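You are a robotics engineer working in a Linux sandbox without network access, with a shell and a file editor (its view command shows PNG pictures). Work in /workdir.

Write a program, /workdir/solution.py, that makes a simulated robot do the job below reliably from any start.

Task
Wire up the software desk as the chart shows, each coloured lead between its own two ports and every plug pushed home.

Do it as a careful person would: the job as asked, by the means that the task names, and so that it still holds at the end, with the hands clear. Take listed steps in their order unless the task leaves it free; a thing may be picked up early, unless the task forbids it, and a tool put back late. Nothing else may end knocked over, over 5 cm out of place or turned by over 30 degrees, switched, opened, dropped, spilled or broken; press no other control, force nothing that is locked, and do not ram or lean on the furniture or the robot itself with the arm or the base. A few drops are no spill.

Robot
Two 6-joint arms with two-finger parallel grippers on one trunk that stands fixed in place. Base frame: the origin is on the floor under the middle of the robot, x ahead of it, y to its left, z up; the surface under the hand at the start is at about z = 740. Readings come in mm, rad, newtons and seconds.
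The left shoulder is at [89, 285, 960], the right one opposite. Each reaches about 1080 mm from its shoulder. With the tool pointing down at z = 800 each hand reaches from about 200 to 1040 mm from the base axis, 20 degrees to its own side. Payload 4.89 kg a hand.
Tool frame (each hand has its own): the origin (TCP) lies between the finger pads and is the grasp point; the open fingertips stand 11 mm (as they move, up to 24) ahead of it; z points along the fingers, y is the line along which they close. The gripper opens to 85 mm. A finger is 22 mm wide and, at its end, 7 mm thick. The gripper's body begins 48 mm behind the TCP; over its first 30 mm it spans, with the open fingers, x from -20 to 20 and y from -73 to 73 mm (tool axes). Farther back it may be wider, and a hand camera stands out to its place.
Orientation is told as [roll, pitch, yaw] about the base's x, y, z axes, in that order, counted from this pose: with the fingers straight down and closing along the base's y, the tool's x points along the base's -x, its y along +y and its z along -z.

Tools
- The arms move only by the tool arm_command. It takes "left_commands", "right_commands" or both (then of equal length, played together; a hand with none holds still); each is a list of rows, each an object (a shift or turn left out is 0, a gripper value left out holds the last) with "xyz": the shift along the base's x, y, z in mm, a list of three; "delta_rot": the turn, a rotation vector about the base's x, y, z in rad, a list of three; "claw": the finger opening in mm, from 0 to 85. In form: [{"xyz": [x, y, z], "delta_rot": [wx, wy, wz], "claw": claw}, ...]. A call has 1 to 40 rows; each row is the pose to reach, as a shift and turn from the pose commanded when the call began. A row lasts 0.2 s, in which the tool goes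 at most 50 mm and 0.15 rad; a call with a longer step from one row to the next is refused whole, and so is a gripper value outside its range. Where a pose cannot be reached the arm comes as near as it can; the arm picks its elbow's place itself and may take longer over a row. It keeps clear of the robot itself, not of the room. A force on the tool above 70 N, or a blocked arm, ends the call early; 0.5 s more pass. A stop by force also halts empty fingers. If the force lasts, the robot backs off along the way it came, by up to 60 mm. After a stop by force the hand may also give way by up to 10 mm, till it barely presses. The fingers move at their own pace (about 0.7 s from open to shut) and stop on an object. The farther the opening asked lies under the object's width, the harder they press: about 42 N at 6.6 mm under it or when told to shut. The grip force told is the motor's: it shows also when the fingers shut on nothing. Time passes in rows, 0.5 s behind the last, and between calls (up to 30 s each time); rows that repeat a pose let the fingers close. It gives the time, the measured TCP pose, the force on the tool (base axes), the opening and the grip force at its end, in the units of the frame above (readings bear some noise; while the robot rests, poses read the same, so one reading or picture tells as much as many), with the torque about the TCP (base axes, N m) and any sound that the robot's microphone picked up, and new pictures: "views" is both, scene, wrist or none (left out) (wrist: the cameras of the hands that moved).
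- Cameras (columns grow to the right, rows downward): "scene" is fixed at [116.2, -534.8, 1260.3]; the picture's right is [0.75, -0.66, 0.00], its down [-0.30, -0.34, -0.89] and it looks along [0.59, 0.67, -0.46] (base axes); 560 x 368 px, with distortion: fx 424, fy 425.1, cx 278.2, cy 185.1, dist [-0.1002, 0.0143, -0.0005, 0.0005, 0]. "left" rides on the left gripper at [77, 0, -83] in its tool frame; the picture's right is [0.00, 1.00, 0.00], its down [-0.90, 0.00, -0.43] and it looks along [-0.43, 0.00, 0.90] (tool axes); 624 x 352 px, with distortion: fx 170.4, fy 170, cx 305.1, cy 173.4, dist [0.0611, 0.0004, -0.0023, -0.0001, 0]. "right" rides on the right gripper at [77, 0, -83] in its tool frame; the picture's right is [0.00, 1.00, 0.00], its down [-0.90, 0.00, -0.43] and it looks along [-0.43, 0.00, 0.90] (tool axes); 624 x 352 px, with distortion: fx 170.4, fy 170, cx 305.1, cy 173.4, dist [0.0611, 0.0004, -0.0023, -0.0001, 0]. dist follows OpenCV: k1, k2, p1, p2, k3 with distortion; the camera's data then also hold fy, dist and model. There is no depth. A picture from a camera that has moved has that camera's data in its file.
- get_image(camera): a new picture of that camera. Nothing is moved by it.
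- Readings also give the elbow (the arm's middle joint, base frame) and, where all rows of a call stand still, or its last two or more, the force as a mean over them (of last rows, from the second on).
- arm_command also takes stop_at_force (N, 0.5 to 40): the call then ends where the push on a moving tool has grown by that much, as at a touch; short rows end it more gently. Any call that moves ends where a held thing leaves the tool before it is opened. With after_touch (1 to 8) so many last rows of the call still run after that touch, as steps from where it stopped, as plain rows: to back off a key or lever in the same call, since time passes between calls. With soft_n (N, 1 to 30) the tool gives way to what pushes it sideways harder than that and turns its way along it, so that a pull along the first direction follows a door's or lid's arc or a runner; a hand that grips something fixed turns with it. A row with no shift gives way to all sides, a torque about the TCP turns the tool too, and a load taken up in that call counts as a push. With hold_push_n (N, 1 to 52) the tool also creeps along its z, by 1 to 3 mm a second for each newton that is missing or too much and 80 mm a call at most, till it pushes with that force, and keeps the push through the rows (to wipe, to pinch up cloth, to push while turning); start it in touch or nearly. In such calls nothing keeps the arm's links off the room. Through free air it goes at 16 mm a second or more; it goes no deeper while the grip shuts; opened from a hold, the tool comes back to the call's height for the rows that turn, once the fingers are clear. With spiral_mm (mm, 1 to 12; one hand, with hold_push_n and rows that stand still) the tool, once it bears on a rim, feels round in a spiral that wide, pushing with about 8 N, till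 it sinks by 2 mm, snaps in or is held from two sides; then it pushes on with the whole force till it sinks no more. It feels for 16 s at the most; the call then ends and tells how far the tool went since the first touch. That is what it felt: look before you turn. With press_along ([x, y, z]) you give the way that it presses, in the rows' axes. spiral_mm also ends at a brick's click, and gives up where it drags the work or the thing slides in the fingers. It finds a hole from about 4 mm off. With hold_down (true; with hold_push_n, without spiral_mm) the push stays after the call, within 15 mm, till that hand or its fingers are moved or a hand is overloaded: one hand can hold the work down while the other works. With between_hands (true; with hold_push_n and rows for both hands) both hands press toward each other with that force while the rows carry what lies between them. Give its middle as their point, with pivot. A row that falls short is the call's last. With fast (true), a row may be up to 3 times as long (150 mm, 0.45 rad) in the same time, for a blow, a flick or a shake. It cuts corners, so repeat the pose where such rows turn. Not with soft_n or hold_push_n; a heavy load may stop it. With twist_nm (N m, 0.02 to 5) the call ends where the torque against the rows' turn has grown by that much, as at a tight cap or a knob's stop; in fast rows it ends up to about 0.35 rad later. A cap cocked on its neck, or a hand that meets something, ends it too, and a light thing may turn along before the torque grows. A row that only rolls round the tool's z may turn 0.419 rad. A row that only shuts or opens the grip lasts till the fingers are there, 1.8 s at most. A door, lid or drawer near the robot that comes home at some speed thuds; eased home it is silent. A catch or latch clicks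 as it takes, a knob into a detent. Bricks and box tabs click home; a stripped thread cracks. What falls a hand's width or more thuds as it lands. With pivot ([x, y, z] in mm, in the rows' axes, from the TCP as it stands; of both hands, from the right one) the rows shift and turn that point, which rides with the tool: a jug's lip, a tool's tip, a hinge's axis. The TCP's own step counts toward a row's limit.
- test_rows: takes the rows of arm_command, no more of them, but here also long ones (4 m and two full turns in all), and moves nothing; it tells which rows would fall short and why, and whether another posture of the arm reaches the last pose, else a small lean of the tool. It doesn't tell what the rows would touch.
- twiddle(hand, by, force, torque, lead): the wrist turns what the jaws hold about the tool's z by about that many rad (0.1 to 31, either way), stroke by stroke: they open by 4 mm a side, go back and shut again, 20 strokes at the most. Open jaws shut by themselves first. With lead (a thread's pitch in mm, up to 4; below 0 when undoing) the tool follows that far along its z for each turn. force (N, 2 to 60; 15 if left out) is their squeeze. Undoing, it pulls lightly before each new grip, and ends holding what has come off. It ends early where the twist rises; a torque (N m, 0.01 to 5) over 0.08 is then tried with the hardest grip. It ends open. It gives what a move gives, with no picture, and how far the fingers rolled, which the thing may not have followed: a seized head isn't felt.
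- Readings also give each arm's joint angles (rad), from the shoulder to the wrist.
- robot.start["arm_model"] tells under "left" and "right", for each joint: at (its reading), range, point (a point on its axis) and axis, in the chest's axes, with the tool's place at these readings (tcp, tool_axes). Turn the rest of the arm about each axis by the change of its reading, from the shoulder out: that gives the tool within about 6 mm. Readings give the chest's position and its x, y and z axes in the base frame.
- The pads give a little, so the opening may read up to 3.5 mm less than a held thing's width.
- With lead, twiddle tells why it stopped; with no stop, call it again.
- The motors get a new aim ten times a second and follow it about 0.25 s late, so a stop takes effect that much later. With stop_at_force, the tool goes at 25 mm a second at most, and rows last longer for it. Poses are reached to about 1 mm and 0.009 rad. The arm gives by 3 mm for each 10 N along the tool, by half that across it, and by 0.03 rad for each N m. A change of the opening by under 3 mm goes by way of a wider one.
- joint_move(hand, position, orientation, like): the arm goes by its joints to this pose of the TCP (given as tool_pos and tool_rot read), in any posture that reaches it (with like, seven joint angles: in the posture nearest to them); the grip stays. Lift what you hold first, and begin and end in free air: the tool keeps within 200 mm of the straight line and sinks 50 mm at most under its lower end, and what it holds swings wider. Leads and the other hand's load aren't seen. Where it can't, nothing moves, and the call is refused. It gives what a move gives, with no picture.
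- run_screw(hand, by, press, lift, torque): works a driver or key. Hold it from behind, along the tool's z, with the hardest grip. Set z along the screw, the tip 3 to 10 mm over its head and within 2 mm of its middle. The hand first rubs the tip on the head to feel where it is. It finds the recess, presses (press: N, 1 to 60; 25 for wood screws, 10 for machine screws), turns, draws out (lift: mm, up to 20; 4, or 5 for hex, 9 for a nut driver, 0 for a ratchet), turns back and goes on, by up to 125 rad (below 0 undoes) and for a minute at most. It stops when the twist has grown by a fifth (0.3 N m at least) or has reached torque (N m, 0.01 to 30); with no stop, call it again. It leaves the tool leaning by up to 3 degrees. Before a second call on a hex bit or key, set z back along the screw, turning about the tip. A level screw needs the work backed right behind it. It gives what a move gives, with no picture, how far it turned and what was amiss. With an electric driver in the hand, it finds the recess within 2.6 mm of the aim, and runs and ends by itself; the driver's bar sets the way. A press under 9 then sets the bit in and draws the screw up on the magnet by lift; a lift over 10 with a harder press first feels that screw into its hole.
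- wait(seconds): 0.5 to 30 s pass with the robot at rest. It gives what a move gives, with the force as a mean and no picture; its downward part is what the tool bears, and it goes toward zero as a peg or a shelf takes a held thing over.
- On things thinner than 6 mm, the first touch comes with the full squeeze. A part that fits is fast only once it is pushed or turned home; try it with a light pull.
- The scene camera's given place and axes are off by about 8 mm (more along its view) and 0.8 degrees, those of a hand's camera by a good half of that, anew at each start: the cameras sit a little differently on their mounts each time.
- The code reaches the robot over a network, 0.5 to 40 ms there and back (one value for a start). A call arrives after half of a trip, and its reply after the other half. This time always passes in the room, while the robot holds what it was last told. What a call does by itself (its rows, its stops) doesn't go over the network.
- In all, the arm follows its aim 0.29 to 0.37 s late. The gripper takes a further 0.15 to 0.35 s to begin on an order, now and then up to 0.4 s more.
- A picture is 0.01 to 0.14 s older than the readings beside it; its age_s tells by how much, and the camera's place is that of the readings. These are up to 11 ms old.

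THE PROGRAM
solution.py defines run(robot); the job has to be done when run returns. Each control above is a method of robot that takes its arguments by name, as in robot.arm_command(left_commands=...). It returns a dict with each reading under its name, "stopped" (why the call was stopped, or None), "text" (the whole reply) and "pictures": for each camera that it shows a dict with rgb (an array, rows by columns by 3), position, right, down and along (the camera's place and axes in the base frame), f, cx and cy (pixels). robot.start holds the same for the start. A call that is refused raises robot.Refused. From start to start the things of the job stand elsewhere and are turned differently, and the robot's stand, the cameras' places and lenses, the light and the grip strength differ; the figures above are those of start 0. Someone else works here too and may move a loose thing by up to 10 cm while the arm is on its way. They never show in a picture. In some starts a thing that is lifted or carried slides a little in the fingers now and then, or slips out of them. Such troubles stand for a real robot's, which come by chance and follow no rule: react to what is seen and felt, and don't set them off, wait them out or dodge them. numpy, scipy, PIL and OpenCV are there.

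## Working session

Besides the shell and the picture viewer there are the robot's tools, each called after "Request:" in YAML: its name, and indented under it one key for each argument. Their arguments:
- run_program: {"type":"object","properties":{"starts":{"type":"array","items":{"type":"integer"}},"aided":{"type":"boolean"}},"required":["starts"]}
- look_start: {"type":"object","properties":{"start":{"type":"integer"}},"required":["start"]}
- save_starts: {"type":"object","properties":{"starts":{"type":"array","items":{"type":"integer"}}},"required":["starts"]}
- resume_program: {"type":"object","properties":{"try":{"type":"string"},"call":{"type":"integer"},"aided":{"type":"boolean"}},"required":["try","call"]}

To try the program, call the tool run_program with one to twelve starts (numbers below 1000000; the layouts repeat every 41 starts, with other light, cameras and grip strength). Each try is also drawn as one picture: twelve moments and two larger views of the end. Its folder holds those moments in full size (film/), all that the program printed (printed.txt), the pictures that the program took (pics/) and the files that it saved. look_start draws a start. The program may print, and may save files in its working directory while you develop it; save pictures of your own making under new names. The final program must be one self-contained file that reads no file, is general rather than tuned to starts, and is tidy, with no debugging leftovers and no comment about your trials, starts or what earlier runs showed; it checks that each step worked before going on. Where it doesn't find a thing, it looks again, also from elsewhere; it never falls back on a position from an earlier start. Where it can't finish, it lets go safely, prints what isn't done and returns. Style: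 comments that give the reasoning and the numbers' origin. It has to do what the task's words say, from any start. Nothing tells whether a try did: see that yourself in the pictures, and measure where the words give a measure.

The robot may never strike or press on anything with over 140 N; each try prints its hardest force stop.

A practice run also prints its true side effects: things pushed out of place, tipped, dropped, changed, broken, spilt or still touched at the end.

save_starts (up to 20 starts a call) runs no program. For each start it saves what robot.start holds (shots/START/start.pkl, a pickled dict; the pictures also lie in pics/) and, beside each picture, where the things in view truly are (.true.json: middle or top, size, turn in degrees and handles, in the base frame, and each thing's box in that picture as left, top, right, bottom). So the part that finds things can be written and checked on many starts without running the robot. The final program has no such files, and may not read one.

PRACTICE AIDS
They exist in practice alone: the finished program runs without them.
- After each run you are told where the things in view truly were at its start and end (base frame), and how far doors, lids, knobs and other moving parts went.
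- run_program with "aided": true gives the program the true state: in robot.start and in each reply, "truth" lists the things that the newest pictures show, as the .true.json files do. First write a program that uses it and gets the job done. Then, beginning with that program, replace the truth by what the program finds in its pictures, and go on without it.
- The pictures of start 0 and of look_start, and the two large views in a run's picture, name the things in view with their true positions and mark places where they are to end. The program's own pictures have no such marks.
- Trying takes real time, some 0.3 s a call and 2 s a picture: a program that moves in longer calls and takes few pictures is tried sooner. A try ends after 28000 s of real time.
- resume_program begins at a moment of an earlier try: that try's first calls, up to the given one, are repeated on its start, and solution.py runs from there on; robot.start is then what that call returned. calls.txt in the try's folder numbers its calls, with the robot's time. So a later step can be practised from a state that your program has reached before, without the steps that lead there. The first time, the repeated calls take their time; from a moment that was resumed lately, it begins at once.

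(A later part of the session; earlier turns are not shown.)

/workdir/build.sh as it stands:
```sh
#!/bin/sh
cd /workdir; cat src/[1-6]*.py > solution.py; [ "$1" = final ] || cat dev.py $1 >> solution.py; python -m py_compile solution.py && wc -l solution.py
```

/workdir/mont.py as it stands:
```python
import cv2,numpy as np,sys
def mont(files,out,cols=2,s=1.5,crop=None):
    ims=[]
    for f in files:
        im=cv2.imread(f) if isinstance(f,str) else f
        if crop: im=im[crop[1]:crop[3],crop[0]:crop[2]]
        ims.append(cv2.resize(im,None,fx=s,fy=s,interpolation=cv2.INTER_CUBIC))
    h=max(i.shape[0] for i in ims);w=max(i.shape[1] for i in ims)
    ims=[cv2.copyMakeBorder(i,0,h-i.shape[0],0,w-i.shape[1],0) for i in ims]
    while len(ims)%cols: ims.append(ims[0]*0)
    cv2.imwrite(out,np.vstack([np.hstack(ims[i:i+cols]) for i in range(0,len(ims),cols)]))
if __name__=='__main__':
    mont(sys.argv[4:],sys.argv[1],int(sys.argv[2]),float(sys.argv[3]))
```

```bash
cd /workdir && ./build.sh && cat t17.py lib.py && time python t17.py "[('017_start17',i) for i in (9,10,11,13,14,15)]"; cat tr.sh cs.sh; ls runs | tail -15
```

```text
1637 solution.py
exec(open('lib.py').read())
from multiprocessing import Pool
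def work(a):
    run,i=a;t=time.time();ob,vs,P=state(run,i);j=fakejob(P,ob);t1=time.time()
    c=j.choose(ob)
    if not c: return '%s %d None'%a
    port,hand,st=c;s='%s %d -> %d %s %s %s  (%.0fs %.0fs)'%(run,i,port,hand.side,st.func.__name__,st.keywords,t1-t,time.time()-t1)
    p=ob.loose.get(port)
    if p: s+=' at %s y%d d%d'%(np.round(P.local(p.middle)),np.degrees(p.yaw),np.degrees(p.dip))
    if st.func.__name__=='connect':
        g=st.args[3];s+=' cost %.1f sw %d'%(g.cost,np.degrees(g.swivel))
        if st.keywords or g.swivel>1:
            q=free_place(ob,port,p,st.keywords.get('next_in'));s+=' to %s y%d'%(np.round(P.local(q.middle)),np.degrees(q.yaw))
    return s
if __name__=='__main__':
    for s in Pool(2).imap(work,eval(sys.argv[1])): print(s)
import glob,pickle,time,sys,json
for f in sorted(glob.glob('/workdir/src/[1-6]*.py')): exec(compile(open(f).read(),f,'exec'))
from mont import mont
BGR={'red':(0,0,255),'green':(0,200,0),'blue':(255,80,0),'yellow':(0,220,255),'white':(255,255,255),'black':(0,0,0)}
def ortho(views,P,s=1.0,h=4,u0=-100,u1=680,o1=300):
    u,o=np.meshgrid(np.arange(u0,u1,1/s),np.arange(-10,o1,1/s));X=P.point(u,o,h)
    out=np.zeros(u.shape+(3,),np.uint8);best=np.full(u.shape,1e9)
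    for v in views:
        im,=v.sample(X,[v.rgb],cv2.INTER_CUBIC)
        d=np.linalg.norm(X-v.place,axis=-1)+1000*~v.shows(X)
        m=d<best;out[m]=im[m][:,::-1];best[m]=d[m]
    def px(p):
        a,b,_=P.local(np.asarray(p));return np.int32(np.round(np.stack([(a-u0)*s,(b+10)*s],-1)))
    return out,px
def drawplug(im,px,p,col=(255,0,255),txt=None):
    c=px(p.point(np.array([1,1,-1,-1])*p.length/2,np.array([1,-1,-1,1])*p.width/2))
    cv2.polylines(im,[c],True,col,1);cv2.line(im,tuple(px(p.point(p.length/2)).tolist()),tuple(px(p.point(p.length/2+p.tip)).tolist()),col,1)
    cv2.putText(im,txt or '%d'%(p.fit*100),tuple((px(p.point(-p.length))+[4,8]).tolist()),0,.38,col,1)
def load(run):
    log,pose,m,rounds=pickle.load(open(glob.glob(f'/workdir/runs/{run}/log.pkl')[0],'rb'))
    for r in log:
        for p in r['pictures'].values(): p['rgb']=cv2.imdecode(p['rgb'],1)
    return log,Panel(*pose),m,rounds
def round_views(log,P,m,n):
    "views of the survey that ended with call n"
    rs=[];k=n
    while k>0 and len(log[k-1]['pictures'])==2 and len(rs)<5 and abs(log[k-1]['left_tool_rot'][1])<.02: rs.insert(0,log[k-1]);k-=1
    return [DeskView(r,s,P,m[s]) for r in rs for s in SIDES]
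def state(run,i):
    log,P,m,rounds=load(run);seated=rounds[i][1]
    vs=round_views(log,P,m,rounds[i][0]);loose={}
    for v in vs:
        for k in seated: v.blank(seated_plug(P,k))
    for c in CHART:
        ports=[k for k in CHART[c] if k not in seated]
        if ports: loose.update(find_loose_plugs(vs,P,c,ports))
    return Obstacles(P,seated,loose,mend_cables(find_cables(vs,P),list(loose.values())+[seated_plug(P,k) for k in seated])),vs,P
class FakeHand:
    def __init__(s,side): s.side=side
def fakejob(P,ob):
    j=Job.__new__(Job);j.panel=P;j.hands=[FakeHand(s) for s in SIDES];j.placed=set(ob.seated);j.latched=set(ob.seated)
    j.tries=dict.fromkeys(COLOUR_AT,0);j.misses=dict.fromkeys(COLOUR_AT,0);j.touched=[];return j
def plans(run,i,ks=None):
    ob,vs,P=state(run,i);j=fakejob(P,ob)
    for k,p in ob.loose.items():
        if ks and k not in ks: continue
        c,h,st=j.plan(ob,k);print(run,i,k,p.colour,np.round(P.local(p.middle)),round(np.degrees(p.yaw)),'fit %.2f cost %.1f'%(p.fit,c),st and st.func.__name__)
    return ob,vs,P,j
017_start17 9 -> 4 left connect {}  (10s 1s) at [295. 146.   6.] y-18 d0 cost 1.0 sw 0
017_start17 10 -> 4 left connect {}  (9s 1s) at [281.  67.   6.] y24 d0 cost 0.9 sw 0
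017_start17 11 -> 4 right tow {}  (9s 1s) at [276.  36.   6.] y54 d0
017_start17 13 -> 4 right tow {}  (8s 2s) at [337.  43.   8.] y4 d8
017_start17 14 -> 4 right tow {}  (8s 1s) at [335.  25.   7.] y3 d5
017_start17 15 -> 4 right tow {}  (8s 1s) at [360.  26.   6.] y-1 d0
#!/bin/sh
cut -c1-200 runs/$1/dev.txt | grep -v "heard: a snap\|the left tool\|the right tool\|insert #.* True" | sed 's/the force on the tool changed by as much as was asked.*/FORCE/; s/seated \[[0-9, ]*\] //; s/:0\.9[0-9]//g'
#!/bin/sh
# very short trace
./tr.sh $1 | grep -v "take #.* True\|^#\|^panel" | sed 's/ | gap 0.5//; s/sweep None //; s/ (right hand)//; s/ (left hand)//; s/connect //; s/stopped in row/st/' | cut -c1-130
016_start7
016_start8
016_start9
017_start1
017_start10
017_start11
017_start12
017_start13
017_start14
017_start15
017_start17
017_start18
017_start19
017_start3
017_start4
real	0m31.940s
user	0m58.062s
sys	0m2.328s
```

Request:
run_program:
  starts: [17,3,11,18,13,15,41,43,46,47,48,57]
  aided: true

```text
start 17: the program ran to its end; ended at 1013 s after 314 calls; force stops 0; side effects: none; picture: runs/018_start17/film.png
truly, at the start (base frame, mm): red patch lead middle [650.0, 176.0, 745.0]; red banana plug middle [776.0, 155.0, 745.0], turned -111.0 degrees; red banana plug middle [755.0, 110.0, 745.0], turned -109.0 degrees; black patch lead middle [719.0, 186.0, 743.0]; black banana plug middle [829.0, 248.0, 745.0], turned -75.0 degrees; black banana plug middle [843.0, 207.0, 745.0], turned -70.0 degrees; blue patch lead middle [614.0, -39.0, 745.0]; blue network plug middle [739.0, -60.0, 746.0], turned -108.0 degrees; blue network plug middle [712.0, -114.0, 746.0], turned -115.0 degrees; green patch lead middle [647.0, -15.0, 743.0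]; green audio plug middle [747.0, 58.0, 744.0], turned -64.0 degrees; green audio plug middle [767.0, 19.0, 744.0], turned -62.0 degrees; yellow patch lead middle [632.0, -261.0, 744.0]; yellow barrel plug middle [748.0, -311.0, 745.0], turned -124.0 degrees; yellow usb plug middle [716.0, -343.0, 744.0], turned -122.0 degrees; white patch lead middle [689.0, -266.0, 743.0]
truly, at the end (base frame, mm): red patch lead middle [753.0, 173.0, 758.0]; red banana plug middle [872.0, 237.0, 772.0], turned -90.0 degrees; red banana plug middle [872.0, 123.0, 772.0], turned -90.0 degrees; black patch lead middle [755.0, 153.0, 756.0]; black banana plug middle [872.0, 191.0, 772.0], turned -90.0 degrees; black banana plug middle [872.0, 79.0, 772.0], turned -90.0 degrees; blue patch lead middle [771.0, -78.0, 757.0]; blue network plug middle [873.0, 35.0, 772.0], turned -90.0 degrees; blue network plug middle [873.0, -180.0, 772.0], turned -90.0 degrees; green patch lead middle [760.0, -69.0, 755.0]; green audio plug middle [873.0, -9.0, 772.0], turned -90.0 degrees; green audio plug middle [873.0, -71.0, 772.0], turned -90.0 degrees; yellow patch lead middle [761.0, -216.0, 759.0]; yellow barrel plug middle [871.0, -115.0, 772.0], turned -90.0 degrees; yellow usb plug middle [871.0, -292.0, 772.0], turned -90.0 degrees; white patch lead middle [762.0, -253.0, 755.0]
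SUMMARY seated 12 tries {0: 4, 6: 2, 10: 2} tows 5 pops 0 clock 1012 real 1708 cpu 238

start 3: the program ran to its end; ended at 862 s after 235 calls; force stops 0; side effects: none; picture: runs/018_start3/film.png
truly, at the start (base frame, mm): red patch lead middle [633.0, 115.0, 743.0]; red banana plug middle [756.0, 142.0, 745.0], turned -88.0 degrees; red banana plug middle [757.0, 98.0, 745.0], turned -87.0 degrees; black patch lead middle [703.0, 223.0, 743.0]; black banana plug middle [810.0, 288.0, 745.0], turned -68.0 degrees; black banana plug middle [826.0, 248.0, 745.0], turned -68.0 degrees; blue patch lead middle [634.0, -69.0, 744.0]; blue network plug middle [752.0, -26.0, 745.0], turned -76.0 degrees; blue network plug middle [755.0, -67.0, 745.0], turned -82.0 degrees; green patch lead middle [711.0, 73.0, 742.0]; green audio plug middle [836.0, 90.0, 744.0], turned -115.0 degrees; green audio plug middle [818.0, 50.0, 744.0], turned -115.0 degrees; yellow patch lead middle [678.0, -204.0, 742.0]; yellow barrel plug middle [801.0, -225.0, 745.0], turned -119.0 degrees; yellow usb plug middle [779.0, -263.0, 744.0], turned -119.0 degrees; white patch lead middle [609.0, -129.0, 743.0]
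truly, at the end (base frame, mm): red patch lead middle [753.0, 223.0, 758.0]; red banana plug middle [872.0, 287.0, 772.0], turned -90.0 degrees; red banana plug middle [872.0, 173.0, 772.0], turned -90.0 degrees; black patch lead middle [755.0, 203.0, 756.0]; black banana plug middle [872.0, 241.0, 772.0], turned -90.0 degrees; black banana plug middle [872.0, 129.0, 772.0], turned -90.0 degrees; blue patch lead middle [765.0, -24.0, 758.0]; blue network plug middle [873.0, 85.0, 772.0], turned -90.0 degrees; blue network plug middle [873.0, -130.0, 772.0], turned -90.0 degrees; green patch lead middle [765.0, -29.0, 756.0]; green audio plug middle [873.0, 41.0, 772.0], turned -90.0 degrees; green audio plug middle [873.0, -21.0, 772.0], turned -90.0 degrees; yellow patch lead middle [767.0, -180.0, 758.0]; yellow barrel plug middle [871.0, -65.0, 772.0], turned -90.0 degrees; yellow usb plug middle [870.0, -243.0, 772.0], turned -90.0 degrees; white patch lead middle [757.0, -225.0, 757.0]
SUMMARY seated 12 tries {9: 2} tows 1 pops 0 clock 862 real 1556 cpu 234

start 11: the program ran to its end; ended at 1035 s after 314 calls; force stops 0; side effects: none; picture: runs/018_start11/film.png
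truly, at the start (base frame, mm): red patch lead middle [661.0, 257.0, 743.0]; red banana plug middle [788.0, 253.0, 745.0], turned -103.0 degrees; red banana plug middle [775.0, 211.0, 745.0], turned -98.0 degrees; black patch lead middle [597.0, 271.0, 744.0]; black banana plug middle [697.0, 348.0, 745.0], turned -65.0 degrees; black banana plug middle [715.0, 308.0, 745.0], turned -62.0 degrees; blue patch lead middle [642.0, -47.0, 745.0]; blue network plug middle [758.0, -15.0, 745.0], turned -77.0 degrees; blue network plug middle [767.0, -58.0, 745.0], turned -77.0 degrees; green patch lead middle [629.0, 132.0, 742.0]; green audio plug middle [752.0, 149.0, 744.0], turned -93.0 degrees; green audio plug middle [750.0, 105.0, 744.0], turned -93.0 degrees; yellow patch lead middle [677.0, -186.0, 742.0]; yellow barrel plug middle [776.0, -115.0, 745.0], turned -65.0 degrees; yellow usb plug middle [794.0, -156.0, 744.0], turned -65.0 degrees; white patch lead middle [579.0, -39.0, 742.0]
truly, at the end (base frame, mm): red patch lead middle [702.0, 278.0, 756.0]; red banana plug middle [822.0, 337.0, 772.0], turned -90.0 degrees; red banana plug middle [822.0, 223.0, 772.0], turned -90.0 degrees; black patch lead middle [702.0, 231.0, 757.0]; black banana plug middle [822.0, 291.0, 772.0], turned -90.0 degrees; black banana plug middle [822.0, 179.0, 772.0], turned -90.0 degrees; blue patch lead middle [715.0, 32.0, 760.0]; blue network plug middle [823.0, 135.0, 772.0], turned -90.0 degrees; blue network plug middle [823.0, -80.0, 772.0], turned -90.0 degrees; green patch lead middle [703.0, 57.0, 756.0]; green audio plug middle [823.0, 91.0, 772.0], turned -90.0 degrees; green audio plug middle [823.0, 29.0, 772.0], turned -90.0 degrees; yellow patch lead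 middle [709.0, -103.0, 759.0]; yellow barrel plug middle [821.0, -15.0, 772.0], turned -90.0 degrees; yellow usb plug middle [820.0, -193.0, 772.0], turned -90.0 degrees; white patch lead middle [705.0, -185.0, 757.0]
SUMMARY seated 12 tries {3: 6} tows 5 pops 0 clock 1035 real 1769 cpu 272

start 18: the program ran to its end; ended at 977 s after 292 calls; force stops 0; side effects: none; picture: runs/018_start18/film.png
truly, at the start (base frame, mm): red patch lead middle [648.0, 203.0, 743.0]; red banana plug middle [771.0, 172.0, 745.0], turned -110.0 degrees; red banana plug middle [751.0, 133.0, 745.0], turned -115.0 degrees; black patch lead middle [599.0, 259.0, 743.0]; black banana plug middle [721.0, 297.0, 745.0], turned -82.0 degrees; black banana plug middle [721.0, 259.0, 745.0], turned -79.0 degrees; blue patch lead middle [582.0, -84.0, 743.0]; blue network plug middle [687.0, -18.0, 745.0], turned -68.0 degrees; blue network plug middle [703.0, -59.0, 745.0], turned -68.0 degrees; green patch lead middle [659.0, 42.0, 742.0]; green audio plug middle [779.0, 74.0, 744.0], turned -85.0 degrees; green audio plug middle [783.0, 30.0, 744.0], turned -85.0 degrees; yellow patch lead middle [696.0, -210.0, 743.0]; yellow barrel plug middle [811.0, -161.0, 745.0], turned -91.0 degrees; yellow usb plug middle [810.0, -205.0, 744.0], turned -91.0 degrees; white patch lead middle [629.0, -230.0, 742.0]
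truly, at the end (base frame, mm): red patch lead middle [705.0, 213.0, 756.0]; red banana plug middle [822.0, 287.0, 772.0], turned -90.0 degrees; red banana plug middle [822.0, 173.0, 772.0], turned -90.0 degrees; black patch lead middle [703.0, 193.0, 758.0]; black banana plug middle [822.0, 241.0, 772.0], turned -90.0 degrees; black banana plug middle [822.0, 129.0, 772.0], turned -90.0 degrees; blue patch lead middle [715.0, -23.0, 758.0]; blue network plug middle [823.0, 85.0, 772.0], turned -90.0 degrees; blue network plug middle [823.0, -130.0, 772.0], turned -90.0 degrees; green patch lead middle [703.0, 11.0, 756.0]; green audio plug middle [824.0, 41.0, 772.0], turned -90.0 degrees; green audio plug middle [823.0, -21.0, 772.0], turned -90.0 degrees; yellow patch lead middle [718.0, -182.0, 759.0]; yellow barrel plug middle [821.0, -65.0, 772.0], turned -90.0 degrees; yellow usb plug middle [820.0, -243.0, 772.0], turned -90.0 degrees; white patch lead middle [706.0, -227.0, 756.0]
The black plug for tester -: the fingers closed on 0.1 mm.
The black plug for tester -: the fingers closed on 0.0 mm.
SUMMARY seated 12 tries {3: 5} tows 2 pops 0 clock 977 real 1696 cpu 255

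start 13: the program ran to its end; ended at 833 s after 221 calls; force stops 0; side effects: none; picture: runs/018_start13/film.png
truly, at the start (base frame, mm): red patch lead middle [569.0, 141.0, 743.0]; red banana plug middle [692.0, 166.0, 745.0], turned -89.0 degrees; red banana plug middle [693.0, 122.0, 745.0], turned -89.0 degrees; black patch lead middle [575.0, 273.0, 743.0]; black banana plug middle [699.0, 294.0, 745.0], turned -91.0 degrees; black banana plug middle [699.0, 250.0, 745.0], turned -91.0 degrees; blue patch lead middle [588.0, 4.0, 743.0]; blue network plug middle [711.0, -13.0, 745.0], turned -109.0 degrees; blue network plug middle [697.0, -54.0, 745.0], turned -109.0 degrees; green patch lead middle [615.0, 71.0, 742.0]; green audio plug middle [737.0, 91.0, 744.0], turned -90.0 degrees; green audio plug middle [737.0, 47.0, 744.0], turned -90.0 degrees; yellow patch lead middle [615.0, -262.0, 742.0]; yellow barrel plug middle [730.0, -223.0, 745.0], turned -82.0 degrees; yellow usb plug middle [736.0, -267.0, 744.0], turned -82.0 degrees; white patch lead middle [538.0, -88.0, 742.0]
truly, at the end (base frame, mm): red patch lead middle [656.0, 212.0, 755.0]; red banana plug middle [772.0, 287.0, 772.0], turned -90.0 degrees; red banana plug middle [772.0, 173.0, 772.0], turned -90.0 degrees; black patch lead middle [653.0, 192.0, 758.0]; black banana plug middle [772.0, 241.0, 772.0], turned -90.0 degrees; black banana plug middle [772.0, 129.0, 772.0], turned -90.0 degrees; blue patch lead middle [665.0, -22.0, 757.0]; blue network plug middle [773.0, 85.0, 772.0], turned -90.0 degrees; blue network plug middle [773.0, -130.0, 772.0], turned -90.0 degrees; green patch lead middle [654.0, 2.0, 755.0]; green audio plug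 middle [773.0, 41.0, 772.0], turned -90.0 degrees; green audio plug middle [773.0, -21.0, 772.0], turned -90.0 degrees; yellow patch lead middle [660.0, -154.0, 757.0]; yellow barrel plug middle [771.0, -65.0, 772.0], turned -90.0 degrees; yellow usb plug middle [770.0, -243.0, 772.0], turned -90.0 degrees; white patch lead middle [655.0, -229.0, 753.0]
SUMMARY seated 12 tries {4: 2} tows 0 pops 0 clock 833 real 1550 cpu 232

start 15: the program ran to its end; ended at 1103 s after 286 calls; force stops 0; side effects: none; picture: runs/018_start15/film.png
truly, at the start (base frame, mm): red patch lead middle [668.0, 107.0, 743.0]; red banana plug middle [793.0, 122.0, 745.0], turned -93.0 degrees; red banana plug middle [790.0, 78.0, 745.0], turned -93.0 degrees; black patch lead middle [650.0, 280.0, 743.0]; black banana plug middle [774.0, 250.0, 745.0], turned -118.0 degrees; black banana plug middle [753.0, 211.0, 745.0], turned -118.0 degrees; blue patch lead middle [673.0, -84.0, 744.0]; blue network plug middle [794.0, -81.0, 746.0], turned -93.0 degrees; blue network plug middle [793.0, -97.0, 745.0], turned -91.0 degrees; green patch lead middle [690.0, -44.0, 744.0]; green audio plug middle [775.0, 34.0, 744.0], turned -67.0 degrees; green audio plug middle [815.0, -1.0, 744.0], turned -63.0 degrees; yellow patch lead middle [725.0, -370.0, 742.0]; yellow barrel plug middle [827.0, -323.0, 745.0], turned -58.0 degrees; yellow usb plug middle [850.0, -361.0, 744.0], turned -58.0 degrees; white patch lead middle [604.0, -230.0, 742.0]
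truly, at the end (base frame, mm): red patch lead middle [753.0, 171.0, 758.0]; red banana plug middle [872.0, 237.0, 772.0], turned -90.0 degrees; red banana plug middle [872.0, 123.0, 772.0], turned -90.0 degrees; black patch lead middle [755.0, 151.0, 756.0]; black banana plug middle [872.0, 191.0, 772.0], turned -90.0 degrees; black banana plug middle [872.0, 79.0, 772.0], turned -90.0 degrees; blue patch lead middle [765.0, -71.0, 757.0]; blue network plug middle [873.0, 35.0, 772.0], turned -90.0 degrees; blue network plug middle [873.0, -180.0, 772.0], turned -90.0 degrees; green patch lead middle [753.0, -43.0, 755.0]; green audio plug middle [873.0, -9.0, 772.0], turned -90.0 degrees; green audio plug middle [873.0, -71.0, 772.0], turned -90.0 degrees; yellow patch lead middle [761.0, -193.0, 758.0]; yellow barrel plug middle [871.0, -115.0, 772.0], turned -90.0 degrees; yellow usb plug middle [870.0, -293.0, 772.0], turned -90.0 degrees; white patch lead middle [755.0, -285.0, 756.0]
The blue plug for tester SERVICE: the fingers closed on 0.3 mm.
The white plug for hub 2: it no longer lay where it was seen.
SUMMARY seated 12 tries {4: 4, 11: 3} tows 3 pops 0 clock 1103 real 1918 cpu 354

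start 41: the program ran to its end; ended at 759 s after 224 calls; force stops 0; side effects: none; picture: runs/018_start41/film.png
truly, at the start (base frame, mm): red patch lead middle [548.0, 211.0, 743.0]; red banana plug middle [672.0, 229.0, 745.0], turned -92.0 degrees; red banana plug middle [671.0, 185.0, 745.0], turned -92.0 degrees; black patch lead middle [602.0, 357.0, 743.0]; black banana plug middle [728.0, 366.0, 745.0], turned -96.0 degrees; black banana plug middle [723.0, 322.0, 745.0], turned -96.0 degrees; blue patch lead middle [587.0, -9.0, 743.0]; blue network plug middle [700.0, 41.0, 745.0], turned -76.0 degrees; blue network plug middle [710.0, -2.0, 745.0], turned -76.0 degrees; green patch lead middle [568.0, 137.0, 742.0]; green audio plug middle [692.0, 141.0, 744.0], turned -98.0 degrees; green audio plug middle [686.0, 97.0, 744.0], turned -98.0 degrees; yellow patch lead middle [567.0, -235.0, 742.0]; yellow barrel plug middle [682.0, -209.0, 745.0], turned -86.0 degrees; yellow usb plug middle [691.0, -246.0, 744.0], turned -93.0 degrees; white patch lead middle [642.0, -130.0, 742.0]
truly, at the end (base frame, mm): red patch lead middle [653.0, 273.0, 758.0]; red banana plug middle [772.0, 337.0, 772.0], turned -90.0 degrees; red banana plug middle [772.0, 223.0, 772.0], turned -90.0 degrees; black patch lead middle [655.0, 253.0, 756.0]; black banana plug middle [772.0, 291.0, 772.0], turned -90.0 degrees; black banana plug middle [772.0, 179.0, 772.0], turned -90.0 degrees; blue patch lead middle [665.0, 27.0, 758.0]; blue network plug middle [773.0, 135.0, 772.0], turned -90.0 degrees; blue network plug middle [773.0, -80.0, 772.0], turned -90.0 degrees; green patch lead middle [653.0, 61.0, 756.0]; green audio plug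 middle [773.0, 91.0, 772.0], turned -90.0 degrees; green audio plug middle [773.0, 29.0, 772.0], turned -90.0 degrees; yellow patch lead middle [662.0, -118.0, 756.0]; yellow barrel plug middle [771.0, -15.0, 772.0], turned -90.0 degrees; yellow usb plug middle [771.0, -193.0, 772.0], turned -90.0 degrees; white patch lead middle [667.0, -184.0, 759.0]
SUMMARY seated 12 tries {} tows 0 pops 0 clock 759 real 1412 cpu 190

start 43: the program ran to its end; ended at 965 s after 240 calls; force stops 0; side effects: none; picture: runs/018_start43/film.png
truly, at the start (base frame, mm): red patch lead middle [676.0, 90.0, 743.0]; red banana plug middle [789.0, 145.0, 745.0], turned -74.0 degrees; red banana plug middle [801.0, 102.0, 745.0], turned -74.0 degrees; black patch lead middle [577.0, 163.0, 743.0]; black banana plug middle [680.0, 235.0, 745.0], turned -65.0 degrees; black banana plug middle [699.0, 195.0, 745.0], turned -65.0 degrees; blue patch lead middle [658.0, -65.0, 745.0]; blue network plug middle [781.0, -84.0, 745.0], turned -107.0 degrees; blue network plug middle [766.0, -126.0, 745.0], turned -109.0 degrees; green patch lead middle [621.0, -9.0, 744.0]; green audio plug middle [735.0, 39.0, 745.0], turned -77.0 degrees; green audio plug middle [744.0, -4.0, 745.0], turned -81.0 degrees; yellow patch lead middle [575.0, -338.0, 742.0]; yellow barrel plug middle [689.0, -294.0, 745.0], turned -79.0 degrees; yellow usb plug middle [696.0, -337.0, 744.0], turned -79.0 degrees; white patch lead middle [548.0, -44.0, 744.0]
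truly, at the end (base frame, mm): red patch lead middle [705.0, 161.0, 756.0]; red banana plug middle [822.0, 237.0, 772.0], turned -90.0 degrees; red banana plug middle [822.0, 123.0, 772.0], turned -90.0 degrees; black patch lead middle [703.0, 141.0, 757.0]; black banana plug middle [822.0, 191.0, 772.0], turned -90.0 degrees; black banana plug middle [822.0, 79.0, 772.0], turned -90.0 degrees; blue patch lead middle [715.0, -75.0, 756.0]; blue network plug middle [823.0, 35.0, 772.0], turned -89.0 degrees; blue network plug middle [823.0, -180.0, 772.0], turned -90.0 degrees; green patch lead middle [703.0, -45.0, 756.0]; green audio plug middle [823.0, -9.0, 772.0], turned -90.0 degrees; green audio plug middle [823.0, -71.0, 772.0], turned -90.0 degrees; yellow patch lead middle [710.0, -203.0, 757.0]; yellow barrel plug middle [821.0, -115.0, 772.0], turned -90.0 degrees; yellow usb plug middle [820.0, -293.0, 772.0], turned -90.0 degrees; white patch lead middle [706.0, -286.0, 758.0]
The white plug for hub 2: the fingers closed on 0.1 mm.
The white plug for hub 2: the fingers closed on 0.0 mm.
SUMMARY seated 12 tries {9: 2, 11: 4} tows 2 pops 0 clock 965 real 1649 cpu 257

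start 46: the program ran to its end; ended at 799 s after 227 calls; force stops 0; side effects: none; picture: runs/018_start46/film.png
truly, at the start (base frame, mm): red patch lead middle [606.0, 215.0, 744.0]; red banana plug middle [723.0, 255.0, 745.0], turned -79.0 degrees; red banana plug middle [733.0, 221.0, 745.0], turned -80.0 degrees; black patch lead middle [601.0, 269.0, 743.0]; black banana plug middle [696.0, 352.0, 745.0], turned -59.0 degrees; black banana plug middle [719.0, 313.0, 745.0], turned -63.0 degrees; blue patch lead middle [636.0, 21.0, 743.0]; blue network plug middle [759.0, 31.0, 745.0], turned -96.0 degrees; blue network plug middle [755.0, -13.0, 745.0], turned -96.0 degrees; green patch lead middle [631.0, 158.0, 744.0]; green audio plug middle [755.0, 133.0, 744.0], turned -106.0 degrees; green audio plug middle [735.0, 95.0, 744.0], turned -115.0 degrees; yellow patch lead middle [690.0, -123.0, 742.0]; yellow barrel plug middle [808.0, -156.0, 745.0], turned -115.0 degrees; yellow usb plug middle [787.0, -195.0, 744.0], turned -116.0 degrees; white patch lead middle [665.0, -84.0, 744.0]
truly, at the end (base frame, mm): red patch lead middle [702.0, 283.0, 756.0]; red banana plug middle [822.0, 337.0, 772.0], turned -90.0 degrees; red banana plug middle [822.0, 223.0, 772.0], turned -90.0 degrees; black patch lead middle [702.0, 233.0, 757.0]; black banana plug middle [822.0, 291.0, 772.0], turned -90.0 degrees; black banana plug middle [822.0, 179.0, 772.0], turned -90.0 degrees; blue patch lead middle [715.0, 27.0, 758.0]; blue network plug middle [823.0, 135.0, 772.0], turned -90.0 degrees; blue network plug middle [823.0, -80.0, 772.0], turned -90.0 degrees; green patch lead middle [704.0, 53.0, 755.0]; green audio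 plug middle [823.0, 91.0, 772.0], turned -90.0 degrees; green audio plug middle [823.0, 29.0, 772.0], turned -90.0 degrees; yellow patch lead middle [713.0, -122.0, 758.0]; yellow barrel plug middle [821.0, -15.0, 772.0], turned -90.0 degrees; yellow usb plug middle [820.0, -193.0, 772.0], turned -89.0 degrees; white patch lead middle [708.0, -168.0, 757.0]
SUMMARY seated 12 tries {4: 2} tows 0 pops 0 clock 798 real 1386 cpu 173

start 47: the program ran to its end; ended at 825 s after 212 calls; force stops 0; side effects: none; picture: runs/018_start47/film.png
truly, at the start (base frame, mm): red patch lead middle [652.0, 72.0, 743.0]; red banana plug middle [773.0, 40.0, 745.0], turned -115.0 degrees; red banana plug middle [755.0, 0.0, 745.0], turned -115.0 degrees; black patch lead middle [613.0, 214.0, 743.0]; black banana plug middle [738.0, 202.0, 745.0], turned -105.0 degrees; black banana plug middle [727.0, 160.0, 745.0], turned -105.0 degrees; blue patch lead middle [582.0, -193.0, 743.0]; blue network plug middle [698.0, -144.0, 745.0], turned -76.0 degrees; blue network plug middle [702.0, -180.0, 745.0], turned -76.0 degrees; green patch lead middle [649.0, -123.0, 742.0]; green audio plug middle [748.0, -56.0, 744.0], turned -57.0 degrees; green audio plug middle [772.0, -93.0, 744.0], turned -57.0 degrees; yellow patch lead middle [661.0, -379.0, 742.0]; yellow barrel plug middle [780.0, -352.0, 745.0], turned -88.0 degrees; yellow usb plug middle [781.0, -396.0, 744.0], turned -88.0 degrees; white patch lead middle [618.0, -245.0, 744.0]
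truly, at the end (base frame, mm): red patch lead middle [705.0, 112.0, 756.0]; red banana plug middle [822.0, 187.0, 772.0], turned -90.0 degrees; red banana plug middle [822.0, 73.0, 772.0], turned -90.0 degrees; black patch lead middle [703.0, 92.0, 758.0]; black banana plug middle [822.0, 141.0, 772.0], turned -90.0 degrees; black banana plug middle [822.0, 29.0, 772.0], turned -90.0 degrees; blue patch lead middle [714.0, -122.0, 759.0]; blue network plug middle [823.0, -15.0, 772.0], turned -90.0 degrees; blue network plug middle [823.0, -230.0, 772.0], turned -90.0 degrees; green patch lead middle [705.0, -72.0, 756.0]; green audio plug middle [823.0, -59.0, 772.0], turned -90.0 degrees; green audio plug middle [823.0, -121.0, 772.0], turned -90.0 degrees; yellow patch lead middle [714.0, -274.0, 758.0]; yellow barrel plug middle [821.0, -165.0, 772.0], turned -90.0 degrees; yellow usb plug middle [821.0, -343.0, 772.0], turned -90.0 degrees; white patch lead middle [707.0, -322.0, 757.0]
SUMMARY seated 12 tries {9: 2} tows 1 pops 0 clock 824 real 1565 cpu 220

start 48: the program ran to its end; ended at 1017 s after 270 calls; force stops 0; side effects: none; picture: runs/018_start48/film.png
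truly, at the start (base frame, mm): red patch lead middle [667.0, 133.0, 744.0]; red banana plug middle [784.0, 103.0, 745.0], turned -114.0 degrees; red banana plug middle [775.0, 61.0, 745.0], turned -116.0 degrees; black patch lead middle [646.0, 200.0, 743.0]; black banana plug middle [774.0, 217.0, 745.0], turned -91.0 degrees; black banana plug middle [765.0, 183.0, 745.0], turned -89.0 degrees; blue patch lead middle [634.0, -156.0, 743.0]; blue network plug middle [760.0, -152.0, 745.0], turned -101.0 degrees; blue network plug middle [749.0, -194.0, 745.0], turned -97.0 degrees; green patch lead middle [725.0, -61.0, 742.0]; green audio plug middle [835.0, -5.0, 744.0], turned -73.0 degrees; green audio plug middle [848.0, -47.0, 744.0], turned -73.0 degrees; yellow patch lead middle [735.0, -275.0, 742.0]; yellow barrel plug middle [855.0, -252.0, 745.0], turned -90.0 degrees; yellow usb plug middle [855.0, -296.0, 744.0], turned -90.0 degrees; white patch lead middle [579.0, -101.0, 743.0]
truly, at the end (base frame, mm): red patch lead middle [754.0, 117.0, 756.0]; red banana plug middle [872.0, 187.0, 772.0], turned -90.0 degrees; red banana plug middle [872.0, 73.0, 772.0], turned -90.0 degrees; black patch lead middle [753.0, 96.0, 758.0]; black banana plug middle [872.0, 141.0, 772.0], turned -90.0 degrees; black banana plug middle [872.0, 29.0, 772.0], turned -90.0 degrees; blue patch lead middle [764.0, -121.0, 759.0]; blue network plug middle [872.0, -15.0, 772.0], turned -89.0 degrees; blue network plug middle [873.0, -230.0, 772.0], turned -90.0 degrees; green patch lead middle [757.0, -115.0, 756.0]; green audio plug middle [873.0, -59.0, 772.0], turned -89.0 degrees; green audio plug middle [873.0, -121.0, 772.0], turned -89.0 degrees; yellow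 patch lead middle [760.0, -254.0, 756.0]; yellow barrel plug middle [871.0, -165.0, 772.0], turned -90.0 degrees; yellow usb plug middle [870.0, -343.0, 772.0], turned -90.0 degrees; white patch lead middle [755.0, -338.0, 758.0]
The black plug for tester -: the fingers closed on 0.0 mm.
SUMMARY seated 12 tries {3: 3, 9: 3} tows 3 pops 0 clock 1017 real 1728 cpu 257

start 57: the program ran to its end; ended at 1251 s after 366 calls; force stops 0; side effects: none; picture: runs/018_start57/film.png
truly, at the start (base frame, mm): red patch lead middle [730.0, 21.0, 743.0]; red banana plug middle [836.0, 87.0, 745.0], turned -68.0 degrees; red banana plug middle [852.0, 46.0, 745.0], turned -68.0 degrees; black patch lead middle [679.0, 225.0, 743.0]; black banana plug middle [804.0, 207.0, 745.0], turned -108.0 degrees; black banana plug middle [790.0, 165.0, 745.0], turned -108.0 degrees; blue patch lead middle [712.0, -81.0, 745.0]; blue network plug middle [829.0, -134.0, 745.0], turned -122.0 degrees; blue network plug middle [790.0, -174.0, 745.0], turned -127.0 degrees; green patch lead middle [734.0, -48.0, 744.0]; green audio plug middle [850.0, 1.0, 744.0], turned -80.0 degrees; green audio plug middle [856.0, -44.0, 745.0], turned -72.0 degrees; yellow patch lead middle [719.0, -422.0, 742.0]; yellow barrel plug middle [834.0, -393.0, 745.0], turned -79.0 degrees; yellow usb plug middle [842.0, -436.0, 744.0], turned -79.0 degrees; white patch lead middle [696.0, -246.0, 742.0]
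truly, at the end (base frame, mm): red patch lead middle [755.0, 112.0, 756.0]; red banana plug middle [872.0, 187.0, 772.0], turned -90.0 degrees; red banana plug middle [872.0, 73.0, 772.0], turned -90.0 degrees; black patch lead middle [753.0, 92.0, 757.0]; black banana plug middle [872.0, 141.0, 772.0], turned -90.0 degrees; black banana plug middle [872.0, 29.0, 772.0], turned -90.0 degrees; blue patch lead middle [777.0, -140.0, 756.0]; blue network plug middle [872.0, -15.0, 772.0], turned -88.0 degrees; blue network plug middle [872.0, -230.0, 772.0], turned -92.0 degrees; green patch lead middle [770.0, -123.0, 754.0]; green audio plug middle [874.0, -59.0, 772.0], turned -90.0 degrees; green audio plug middle [874.0, -121.0, 772.0], turned -90.0 degrees; yellow patch lead middle [760.0, -253.0, 759.0]; yellow barrel plug middle [871.0, -165.0, 772.0], turned -89.0 degrees; yellow usb plug middle [870.0, -343.0, 773.0], turned -91.0 degrees; white patch lead middle [755.0, -332.0, 756.0]
The green plug for speaker LINE: the fingers closed on 7.6 mm.
SUMMARY seated 12 tries {5: 2, 6: 7, 10: 2, 11: 2} tows 5 pops 0 clock 1251 real 1923 cpu 274
```

```bash
cd /workdir; cp -r src old/src_018; for r in 17 11 18 15 43 48 57; do echo "== $r"; ./cs.sh 018_start$r; done
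```

```text
== 17
  3 black left (34,45,5) yaw 19 back 19.5 tilt 10 sw 0 open 20 cost 0.5
  4 blue left (295,146,6) yaw -18 back 16.5 tilt 21 sw 0 open 24 cost 1.0
  1 black left (-6,58,5) yaw 30 back 19.5 tilt 10 sw 0 open 20 cost 0.5
  11 white right (477,78,4) yaw 23 back 16.5 tilt 10 sw 0 open 26 cost 1.1
  9 white right (424,78,3) yaw 28 back 16.5 tilt 10 sw 0 open 22 cost 1.9
  8 blue right (366,159,6) yaw -45 back 16.5 tilt 15 sw 0 open 24 cost 1.0
     #111 st 10: FORCE
     #118 st 10: FORCE
     #124 st 11: FORCE
  PART 10 (608,129,24) None
  7 yellow right (591,114,5) yaw -39 back 16.5 tilt 15 sw 0 open 16 cost 6.9
     #137 st 7: FORCE
     #139 st 3: FORCE
  10 yellow right (619,126,4) yaw -65 back 16.5 tilt 0 sw 0 open 26 cost 5.5
     #175 st 10: FORCE
     #181 st 9: FORCE
     #187 st 9: FORCE
  PART 0 (125,131,24) None
     #200 st 10: FORCE
     #206 st 9: FORCE
     #213 st 9: FORCE
  PART 0 (125,131,24) None
     #228 st 10: FORCE
  PART 0 (124,130,24) None
  0 red left (91,124,5) yaw 2 back 19.5 tilt 10 sw 0 open 20 cost 0.6
  2 red left (177,104,5) yaw -44 back 19.5 tilt 10 sw 0 open 20 cost 0.5
  TOW 6 (289,154,24) (348,99,31) None
  6 green right (263,103,4) yaw 85 back 16.5 tilt 10 sw 0 open 19 cost 4.4
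  5 green right (225,139,4) yaw 72 back 16.5 tilt 10 sw 0 open 19 cost 2.4
All twelve plugs are home.
SUMMARY seated 12 tries {0: 4, 6: 2, 10: 2} tows 5 pops 0 clock 1012 real 1708 cpu 238
== 11
  0 red left (82,50,5) yaw -12 back 19.5 tilt 10 sw 0 open 20 cost 0.5
  2 red left (126,61,5) yaw -7 back 19.5 tilt 10 sw 0 open 20 cost 0.5
  8 blue right (397,68,6) yaw 12 back 16.5 tilt 15 sw 0 open 24 cost 1.1
  6 green left (232,86,4) yaw -2 back 16.5 tilt 15 sw 0 open 19 cost 1.2
  5 green left (190,81,4) yaw 25 back 16.5 tilt 15 sw 0 open 19 cost 1.2
  4 blue left (352,76,6) yaw 11 back 16.5 tilt 21 sw 0 open 24 cost 0.9
  11 white right (459,169,4) yaw -34 back 16.5 tilt 10 sw 0 open 26 cost 1.8
  7 yellow right (455,57,5) yaw 24 back 19.5 tilt 15 sw 0 open 20 cost 1.0
  10 yellow right (488,34,4) yaw -14 back 19.5 tilt 10 sw 0 open 26 cost 1.1
  9 white right (419,130,3) yaw 56 back 16.5 tilt 10 sw 0 open 22 cost 1.9
     #170 st 9: FORCE
     #177 st 10: FORCE
     #183 st 9: FORCE
  PART 3 (-6,131,24) None
  TOW 3 (74,230,24) (177,209,31) None
     #209 st 10: FORCE
     #215 st 10: FORCE
     #221 st 9: FORCE
  PART 3 (32,177,24) None
     #236 st 11: FORCE
     #242 st 9: FORCE
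     #248 st 9: FORCE
  PART 3 (30,176,24) None
     #261 st 9: FORCE
     #268 st 13: FORCE
  PART 3 (20,168,24) None
  3 black left (25,146,5) yaw 63 back 16.5 tilt 10 sw 0 open 16 cost 9.5
     #284 st 7: FORCE
     #286 st 2: FORCE
  1 black left (-21,175,5) yaw 65 back 19.5 tilt 10 sw 0 open 16 cost 4.9
All twelve plugs are home.
SUMMARY seated 12 tries {3: 6} tows 5 pops 0 clock 1035 real 1769 cpu 272
== 18
  0 red left (112,66,5) yaw -20 back 19.5 tilt 10 sw 0 open 20 cost 0.5
  2 red left (150,86,5) yaw -27 back 19.5 tilt 10 sw 0 open 20 cost 0.5
  10 yellow right (492,23,4) yaw 0 back 19.5 tilt 10 sw 0 open 26 cost 1.1
  11 white right (493,87,6) yaw 23 back 19.5 tilt 10 sw 0 open 26 cost 1.1
  7 yellow right (449,24,5) yaw 18 back 19.5 tilt 15 sw 0 open 20 cost 1.3
  8 blue right (349,132,6) yaw 22 back 16.5 tilt 15 sw 0 open 24 cost 1.1
  6 green right (258,54,4) yaw 4 back 16.5 tilt 15 sw 0 open 19 cost 1.2
  5 green left (214,57,4) yaw 8 back 16.5 tilt 15 sw 0 open 19 cost 1.2
  4 blue left (302,141,6) yaw 57 sweep [-3. 12.] back 19.5 tilt 21 sw 0 open 24 cost 7.7
  9 white right (450,100,3) yaw 29 back 16.5 tilt 10 sw 0 open 18 cost 6.0
  3 black left (-8,114,5) yaw 0 back 25.5 tilt 15 sw 0 open 20 cost 7.8
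     #181 st 7: FORCE
     #183 st 3: FORCE
The black plug for tester -: the fingers closed on 0.1 mm.
     #194 st 10: FORCE
     #200 st 9: FORCE
     #206 st 10: FORCE
  PART 3 (-2,106,24) None
  3 black left (11,100,6) yaw 18 DIP3| gap 0.5 sweep [  7. -21.] back 22.5 tilt 10 sw 0 open 16 cost 11.4
     #223 st 5: FORCE
     #225 st 4: FORCE
The black plug for tester -: the fingers closed on 0.0 mm.
     #236 st 10: FORCE
     #242 st 9: FORCE
     #249 st 9: FORCE
  PART 3 (-24,108,24) None
  3 black left (-4,101,5) yaw 19 sweep [ 1. 12.] back 16.5 tilt 10 sw 0 open 20 cost 10.1
  1 black left (-44,97,5) yaw 46 back 19.5 tilt 10 sw 0 open 20 cost 0.5
All twelve plugs are home.
SUMMARY seated 12 tries {3: 5} tows 2 pops 0 clock 977 real 1696 cpu 255
== 15
  3 black left (22,134,5) yaw -28 back 19.5 tilt 10 sw 0 open 20 cost 0.5
  1 black left (-15,107,5) yaw 47 back 19.5 tilt 10 sw 0 open 20 cost 0.5
  0 red left (115,96,5) yaw -2 back 19.5 tilt 10 sw 0 open 20 cost 0.5
  7 yellow right (563,58,5) yaw 31 back 19.5 tilt 15 sw 0 open 20 cost 1.1
  10 yellow right (586,38,4) yaw -25 back 19.5 tilt 10 sw 0 open 26 cost 1.3
  2 red left (172,80,5) yaw -35 back 19.5 tilt 10 sw 0 open 16 cost 4.1
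  6 green right (241,71,4) yaw 26 back 16.5 tilt 15 sw 0 open 19 cost 1.2
  5 green right (184,91,4) yaw 34 back 16.5 tilt 15 sw 0 open 19 cost 1.2
     #134 st 8: FORCE
     #140 st 9: FORCE
     #146 st 14: FORCE
  PART 4 (327,88,24) None
  4 blue left (306,83,6) yaw 0 sweep [-0. 22.] back 16.5 tilt 21 sw 0 open 24 cost 8.0
The blue plug for tester SERVICE: the fingers closed on 0.3 mm.
  11 white right (463,159,4) yaw 9 back 28.5 tilt 10 sw 0 open 22 cost 8.6
The white plug for hub 2: it no longer lay where it was seen.
     #180 st 9: FORCE
     #189 st 9: FORCE
     #195 st 10: FORCE
  PART 4 (346,100,24) None
  4 blue left (323,85,6) yaw -8 sweep [  3. -12.] back 16.5 tilt 21 sw 0 open 24 cost 7.1
  8 blue right (374,79,6) yaw -36 sweep [  2. -17.] back 19.5 tilt 21 sw 0 open 24 cost 9.4
  TOW 11 (471,195,24) (549,178,31) None
  11 white right (509,126,6) yaw 24 back 16.5 tilt 15 sw 0 open 26 cost 1.0
  9 white right (417,166,4) yaw 69 DIP-3| gap 0.5 sweep [12.  0.] back 16.5 tilt 10 sw 0 open 18 cost 9.6
All twelve plugs are home.
SUMMARY seated 12 tries {4: 4, 11: 3} tows 3 pops 0 clock 1103 real 1918 cpu 354
== 43
  0 red left (95,49,5) yaw 15 back 19.5 tilt 10 sw 0 open 20 cost 0.5
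  2 red left (135,36,5) yaw -12 back 19.5 tilt 10 sw 0 open 20 cost 0.5
  3 black left (46,139,5) yaw 24 back 19.5 tilt 10 sw 0 open 20 cost 0.5
  1 black left (-9,147,5) yaw 57 back 19.5 tilt 10 sw 0 open 20 cost 0.5
  4 blue left (319,55,6) yaw -16 back 16.5 tilt 21 sw 0 open 24 cost 1.0
  6 green right (240,80,4) yaw 5 back 16.5 tilt 15 sw 0 open 19 cost 1.3
  8 blue right (375,40,6) yaw -37 back 19.5 tilt 21 sw 0 open 24 cost 1.2
  7 yellow right (533,146,5) yaw 10 back 19.5 tilt 15 sw 0 open 20 cost 1.1
  5 green right (189,91,4) yaw 17 back 16.5 tilt 15 sw 0 open 19 cost 1.4
  10 yellow right (568,128,4) yaw -63 sweep [-8. -9.] back 16.5 tilt 10 sw 0 open 26 cost 7.0
  11 white right (345,177,7) yaw -19 back 25.5 tilt 0 sw 0 open 26 cost 7.0
     #168 st 7: FORCE
     #170 st 4: FORCE
The white plug for hub 2: the fingers closed on 0.1 mm.
  11 white right (348,171,7) yaw -29 back 19.5 tilt 15 sw 0 open 22 cost 8.1
     #180 st 7: FORCE
     #182 st 4: FORCE
The white plug for hub 2: the fingers closed on 0.0 mm.
  TOW 11 (313,224,24) (416,245,31) None
  11 white right (394,179,5) yaw -3 DIP3| gap 0.5 back 28.5 tilt 0 sw 0 open 26 cost 2.9
  TOW 9 (346,190,24) (444,227,31) None
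  9 white right (410,213,5) yaw 59 DIP-5| gap 0.5 back 22.5 tilt 10 sw 0 open 22 cost 6.5
All twelve plugs are home.
SUMMARY seated 12 tries {9: 2, 11: 4} tows 2 pops 0 clock 965 real 1649 cpu 257
== 48
  0 red left (81,104,5) yaw -23 back 19.5 tilt 10 sw 0 open 20 cost 0.5
  2 red left (123,111,5) yaw -26 back 19.5 tilt 10 sw 0 open 20 cost 0.5
  10 yellow right (483,29,4) yaw 0 back 16.5 tilt 10 sw 0 open 26 cost 1.1
  6 green right (236,39,4) yaw 16 back 16.5 tilt 15 sw 0 open 19 cost 1.2
  5 green right (194,51,4) yaw 18 back 16.5 tilt 15 sw 0 open 19 cost 1.2
  4 blue right (338,126,6) yaw -10 back 16.5 tilt 21 sw 0 open 24 cost 2.3
  7 yellow right (439,29,5) yaw 1 back 19.5 tilt 15 sw 0 open 20 cost 1.0
  8 blue right (381,137,6) yaw -13 back 28.5 tilt 21 sw 0 open 24 cost 4.7
  11 white right (336,192,6) yaw -16 back 22.5 tilt 15 sw 0 open 26 cost 1.7
  3 black left (-1,94,5) yaw 9 sweep [  5. -28.] back 25.5 tilt 15 sw 0 open 20 cost 9.4
The black plug for tester -: the fingers closed on 0.0 mm.
     #175 st 10: FORCE
     #181 st 10: FORCE
     #187 st 13: FORCE
  PART 3 (-35,104,24) None
  3 black left (-11,97,5) yaw 19 sweep [-4. 11.] back 19.5 tilt 10 sw 0 open 20 cost 8.1
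  1 black left (-60,97,5) yaw 50 back 19.5 tilt 10 sw 0 open 20 cost 1.7
     #235 st 5: FORCE
  TOW 9 (350,189,24) (423,220,31) None
  TOW 9 (406,201,24) (444,241,31) None
  9 white right (397,219,5) yaw 83 DIP-6| gap 0.5 back 22.5 tilt 15 sw 0 open 22 cost 3.2
All twelve plugs are home.
SUMMARY seated 12 tries {3: 3, 9: 3} tows 3 pops 0 clock 1017 real 1728 cpu 257
== 57
  0 red left (103,52,5) yaw 21 back 19.5 tilt 10 sw 0 open 20 cost 0.5
  2 red left (141,34,5) yaw -20 back 19.5 tilt 15 sw 0 open 20 cost 0.6
  8 blue right (357,95,6) yaw -37 back 16.5 tilt 15 sw 0 open 24 cost 1.0
  ASIDE for 4: 6 green right (238,32,4) yaw 38 back 19.5 tilt 21 sw 0 open 19 cost 3.3
     #70 st 14: FORCE
  ASIDE for 9: 11 white right (481,78,4) yaw -13 back 16.5 tilt 10 sw 0 open 26 cost 1.1
     #79 st 7: FORCE
  9 white right (438,66,3) yaw -13 back 22.5 tilt 10 sw 0 open 18 cost 6.7
     #109 st 11: FORCE
  PART 5 (258,100,24) None
  4 blue right (329,26,6) yaw 1 back 16.5 tilt 21 sw 0 open 24 cost 1.0
  7 yellow right (581,50,5) yaw 11 back 19.5 tilt 15 sw 0 open 20 cost 1.1
  ASIDE for 11: 10 yellow right (607,45,4) yaw -46 back 19.5 tilt 15 sw 0 open 26 cost 1.7
  11 white right (521,50,4) yaw -11 back 16.5 tilt 10 sw 0 open 26 cost 1.1
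  10 yellow right (601,95,4) yaw -50 back 16.5 tilt 10 sw 0 open 26 cost 1.4
     #206 st 10: FORCE
     #212 st 11: FORCE
     #218 st 10: FORCE
  PART 6 (187,100,24) None
  3 black left (19,99,5) yaw -18 sweep [  1. -17.] back 25.5 tilt 15 sw 0 open 20 cost 9.2
  1 black left (-28,68,5) yaw 33 back 22.5 tilt 10 sw 0 open 16 cost 5.6
     #274 st 11: FORCE
     #280 st 10: FORCE
     #287 st 14: FORCE
  PART 6 (186,99,24) None
  6 green right (198,77,6) yaw 48 DIP7| gap 0.5 back 19.5 tilt 15 sw 0 open 15 cost 10.4
     #300 st 7: FORCE
     #302 st 3: FORCE
The green plug for speaker LINE: the fingers closed on 7.6 mm.
  TOW 6 (278,113,24) (377,147,31) None
     #316 st 7: FORCE
  TOW 6 (302,117,24) (379,95,31) None
  5 green right (230,123,4) yaw 73 back 16.5 tilt 10 sw 0 open 19 cost 1.6
  6 green right (200,139,4) yaw 111 back 16.5 tilt 15 sw 0 open 19 cost 1.2
All twelve plugs are home.
SUMMARY seated 12 tries {5: 2, 6: 7, 10: 2, 11: 2} tows 5 pops 0 clock 1251 real 1923 cpu 274
```

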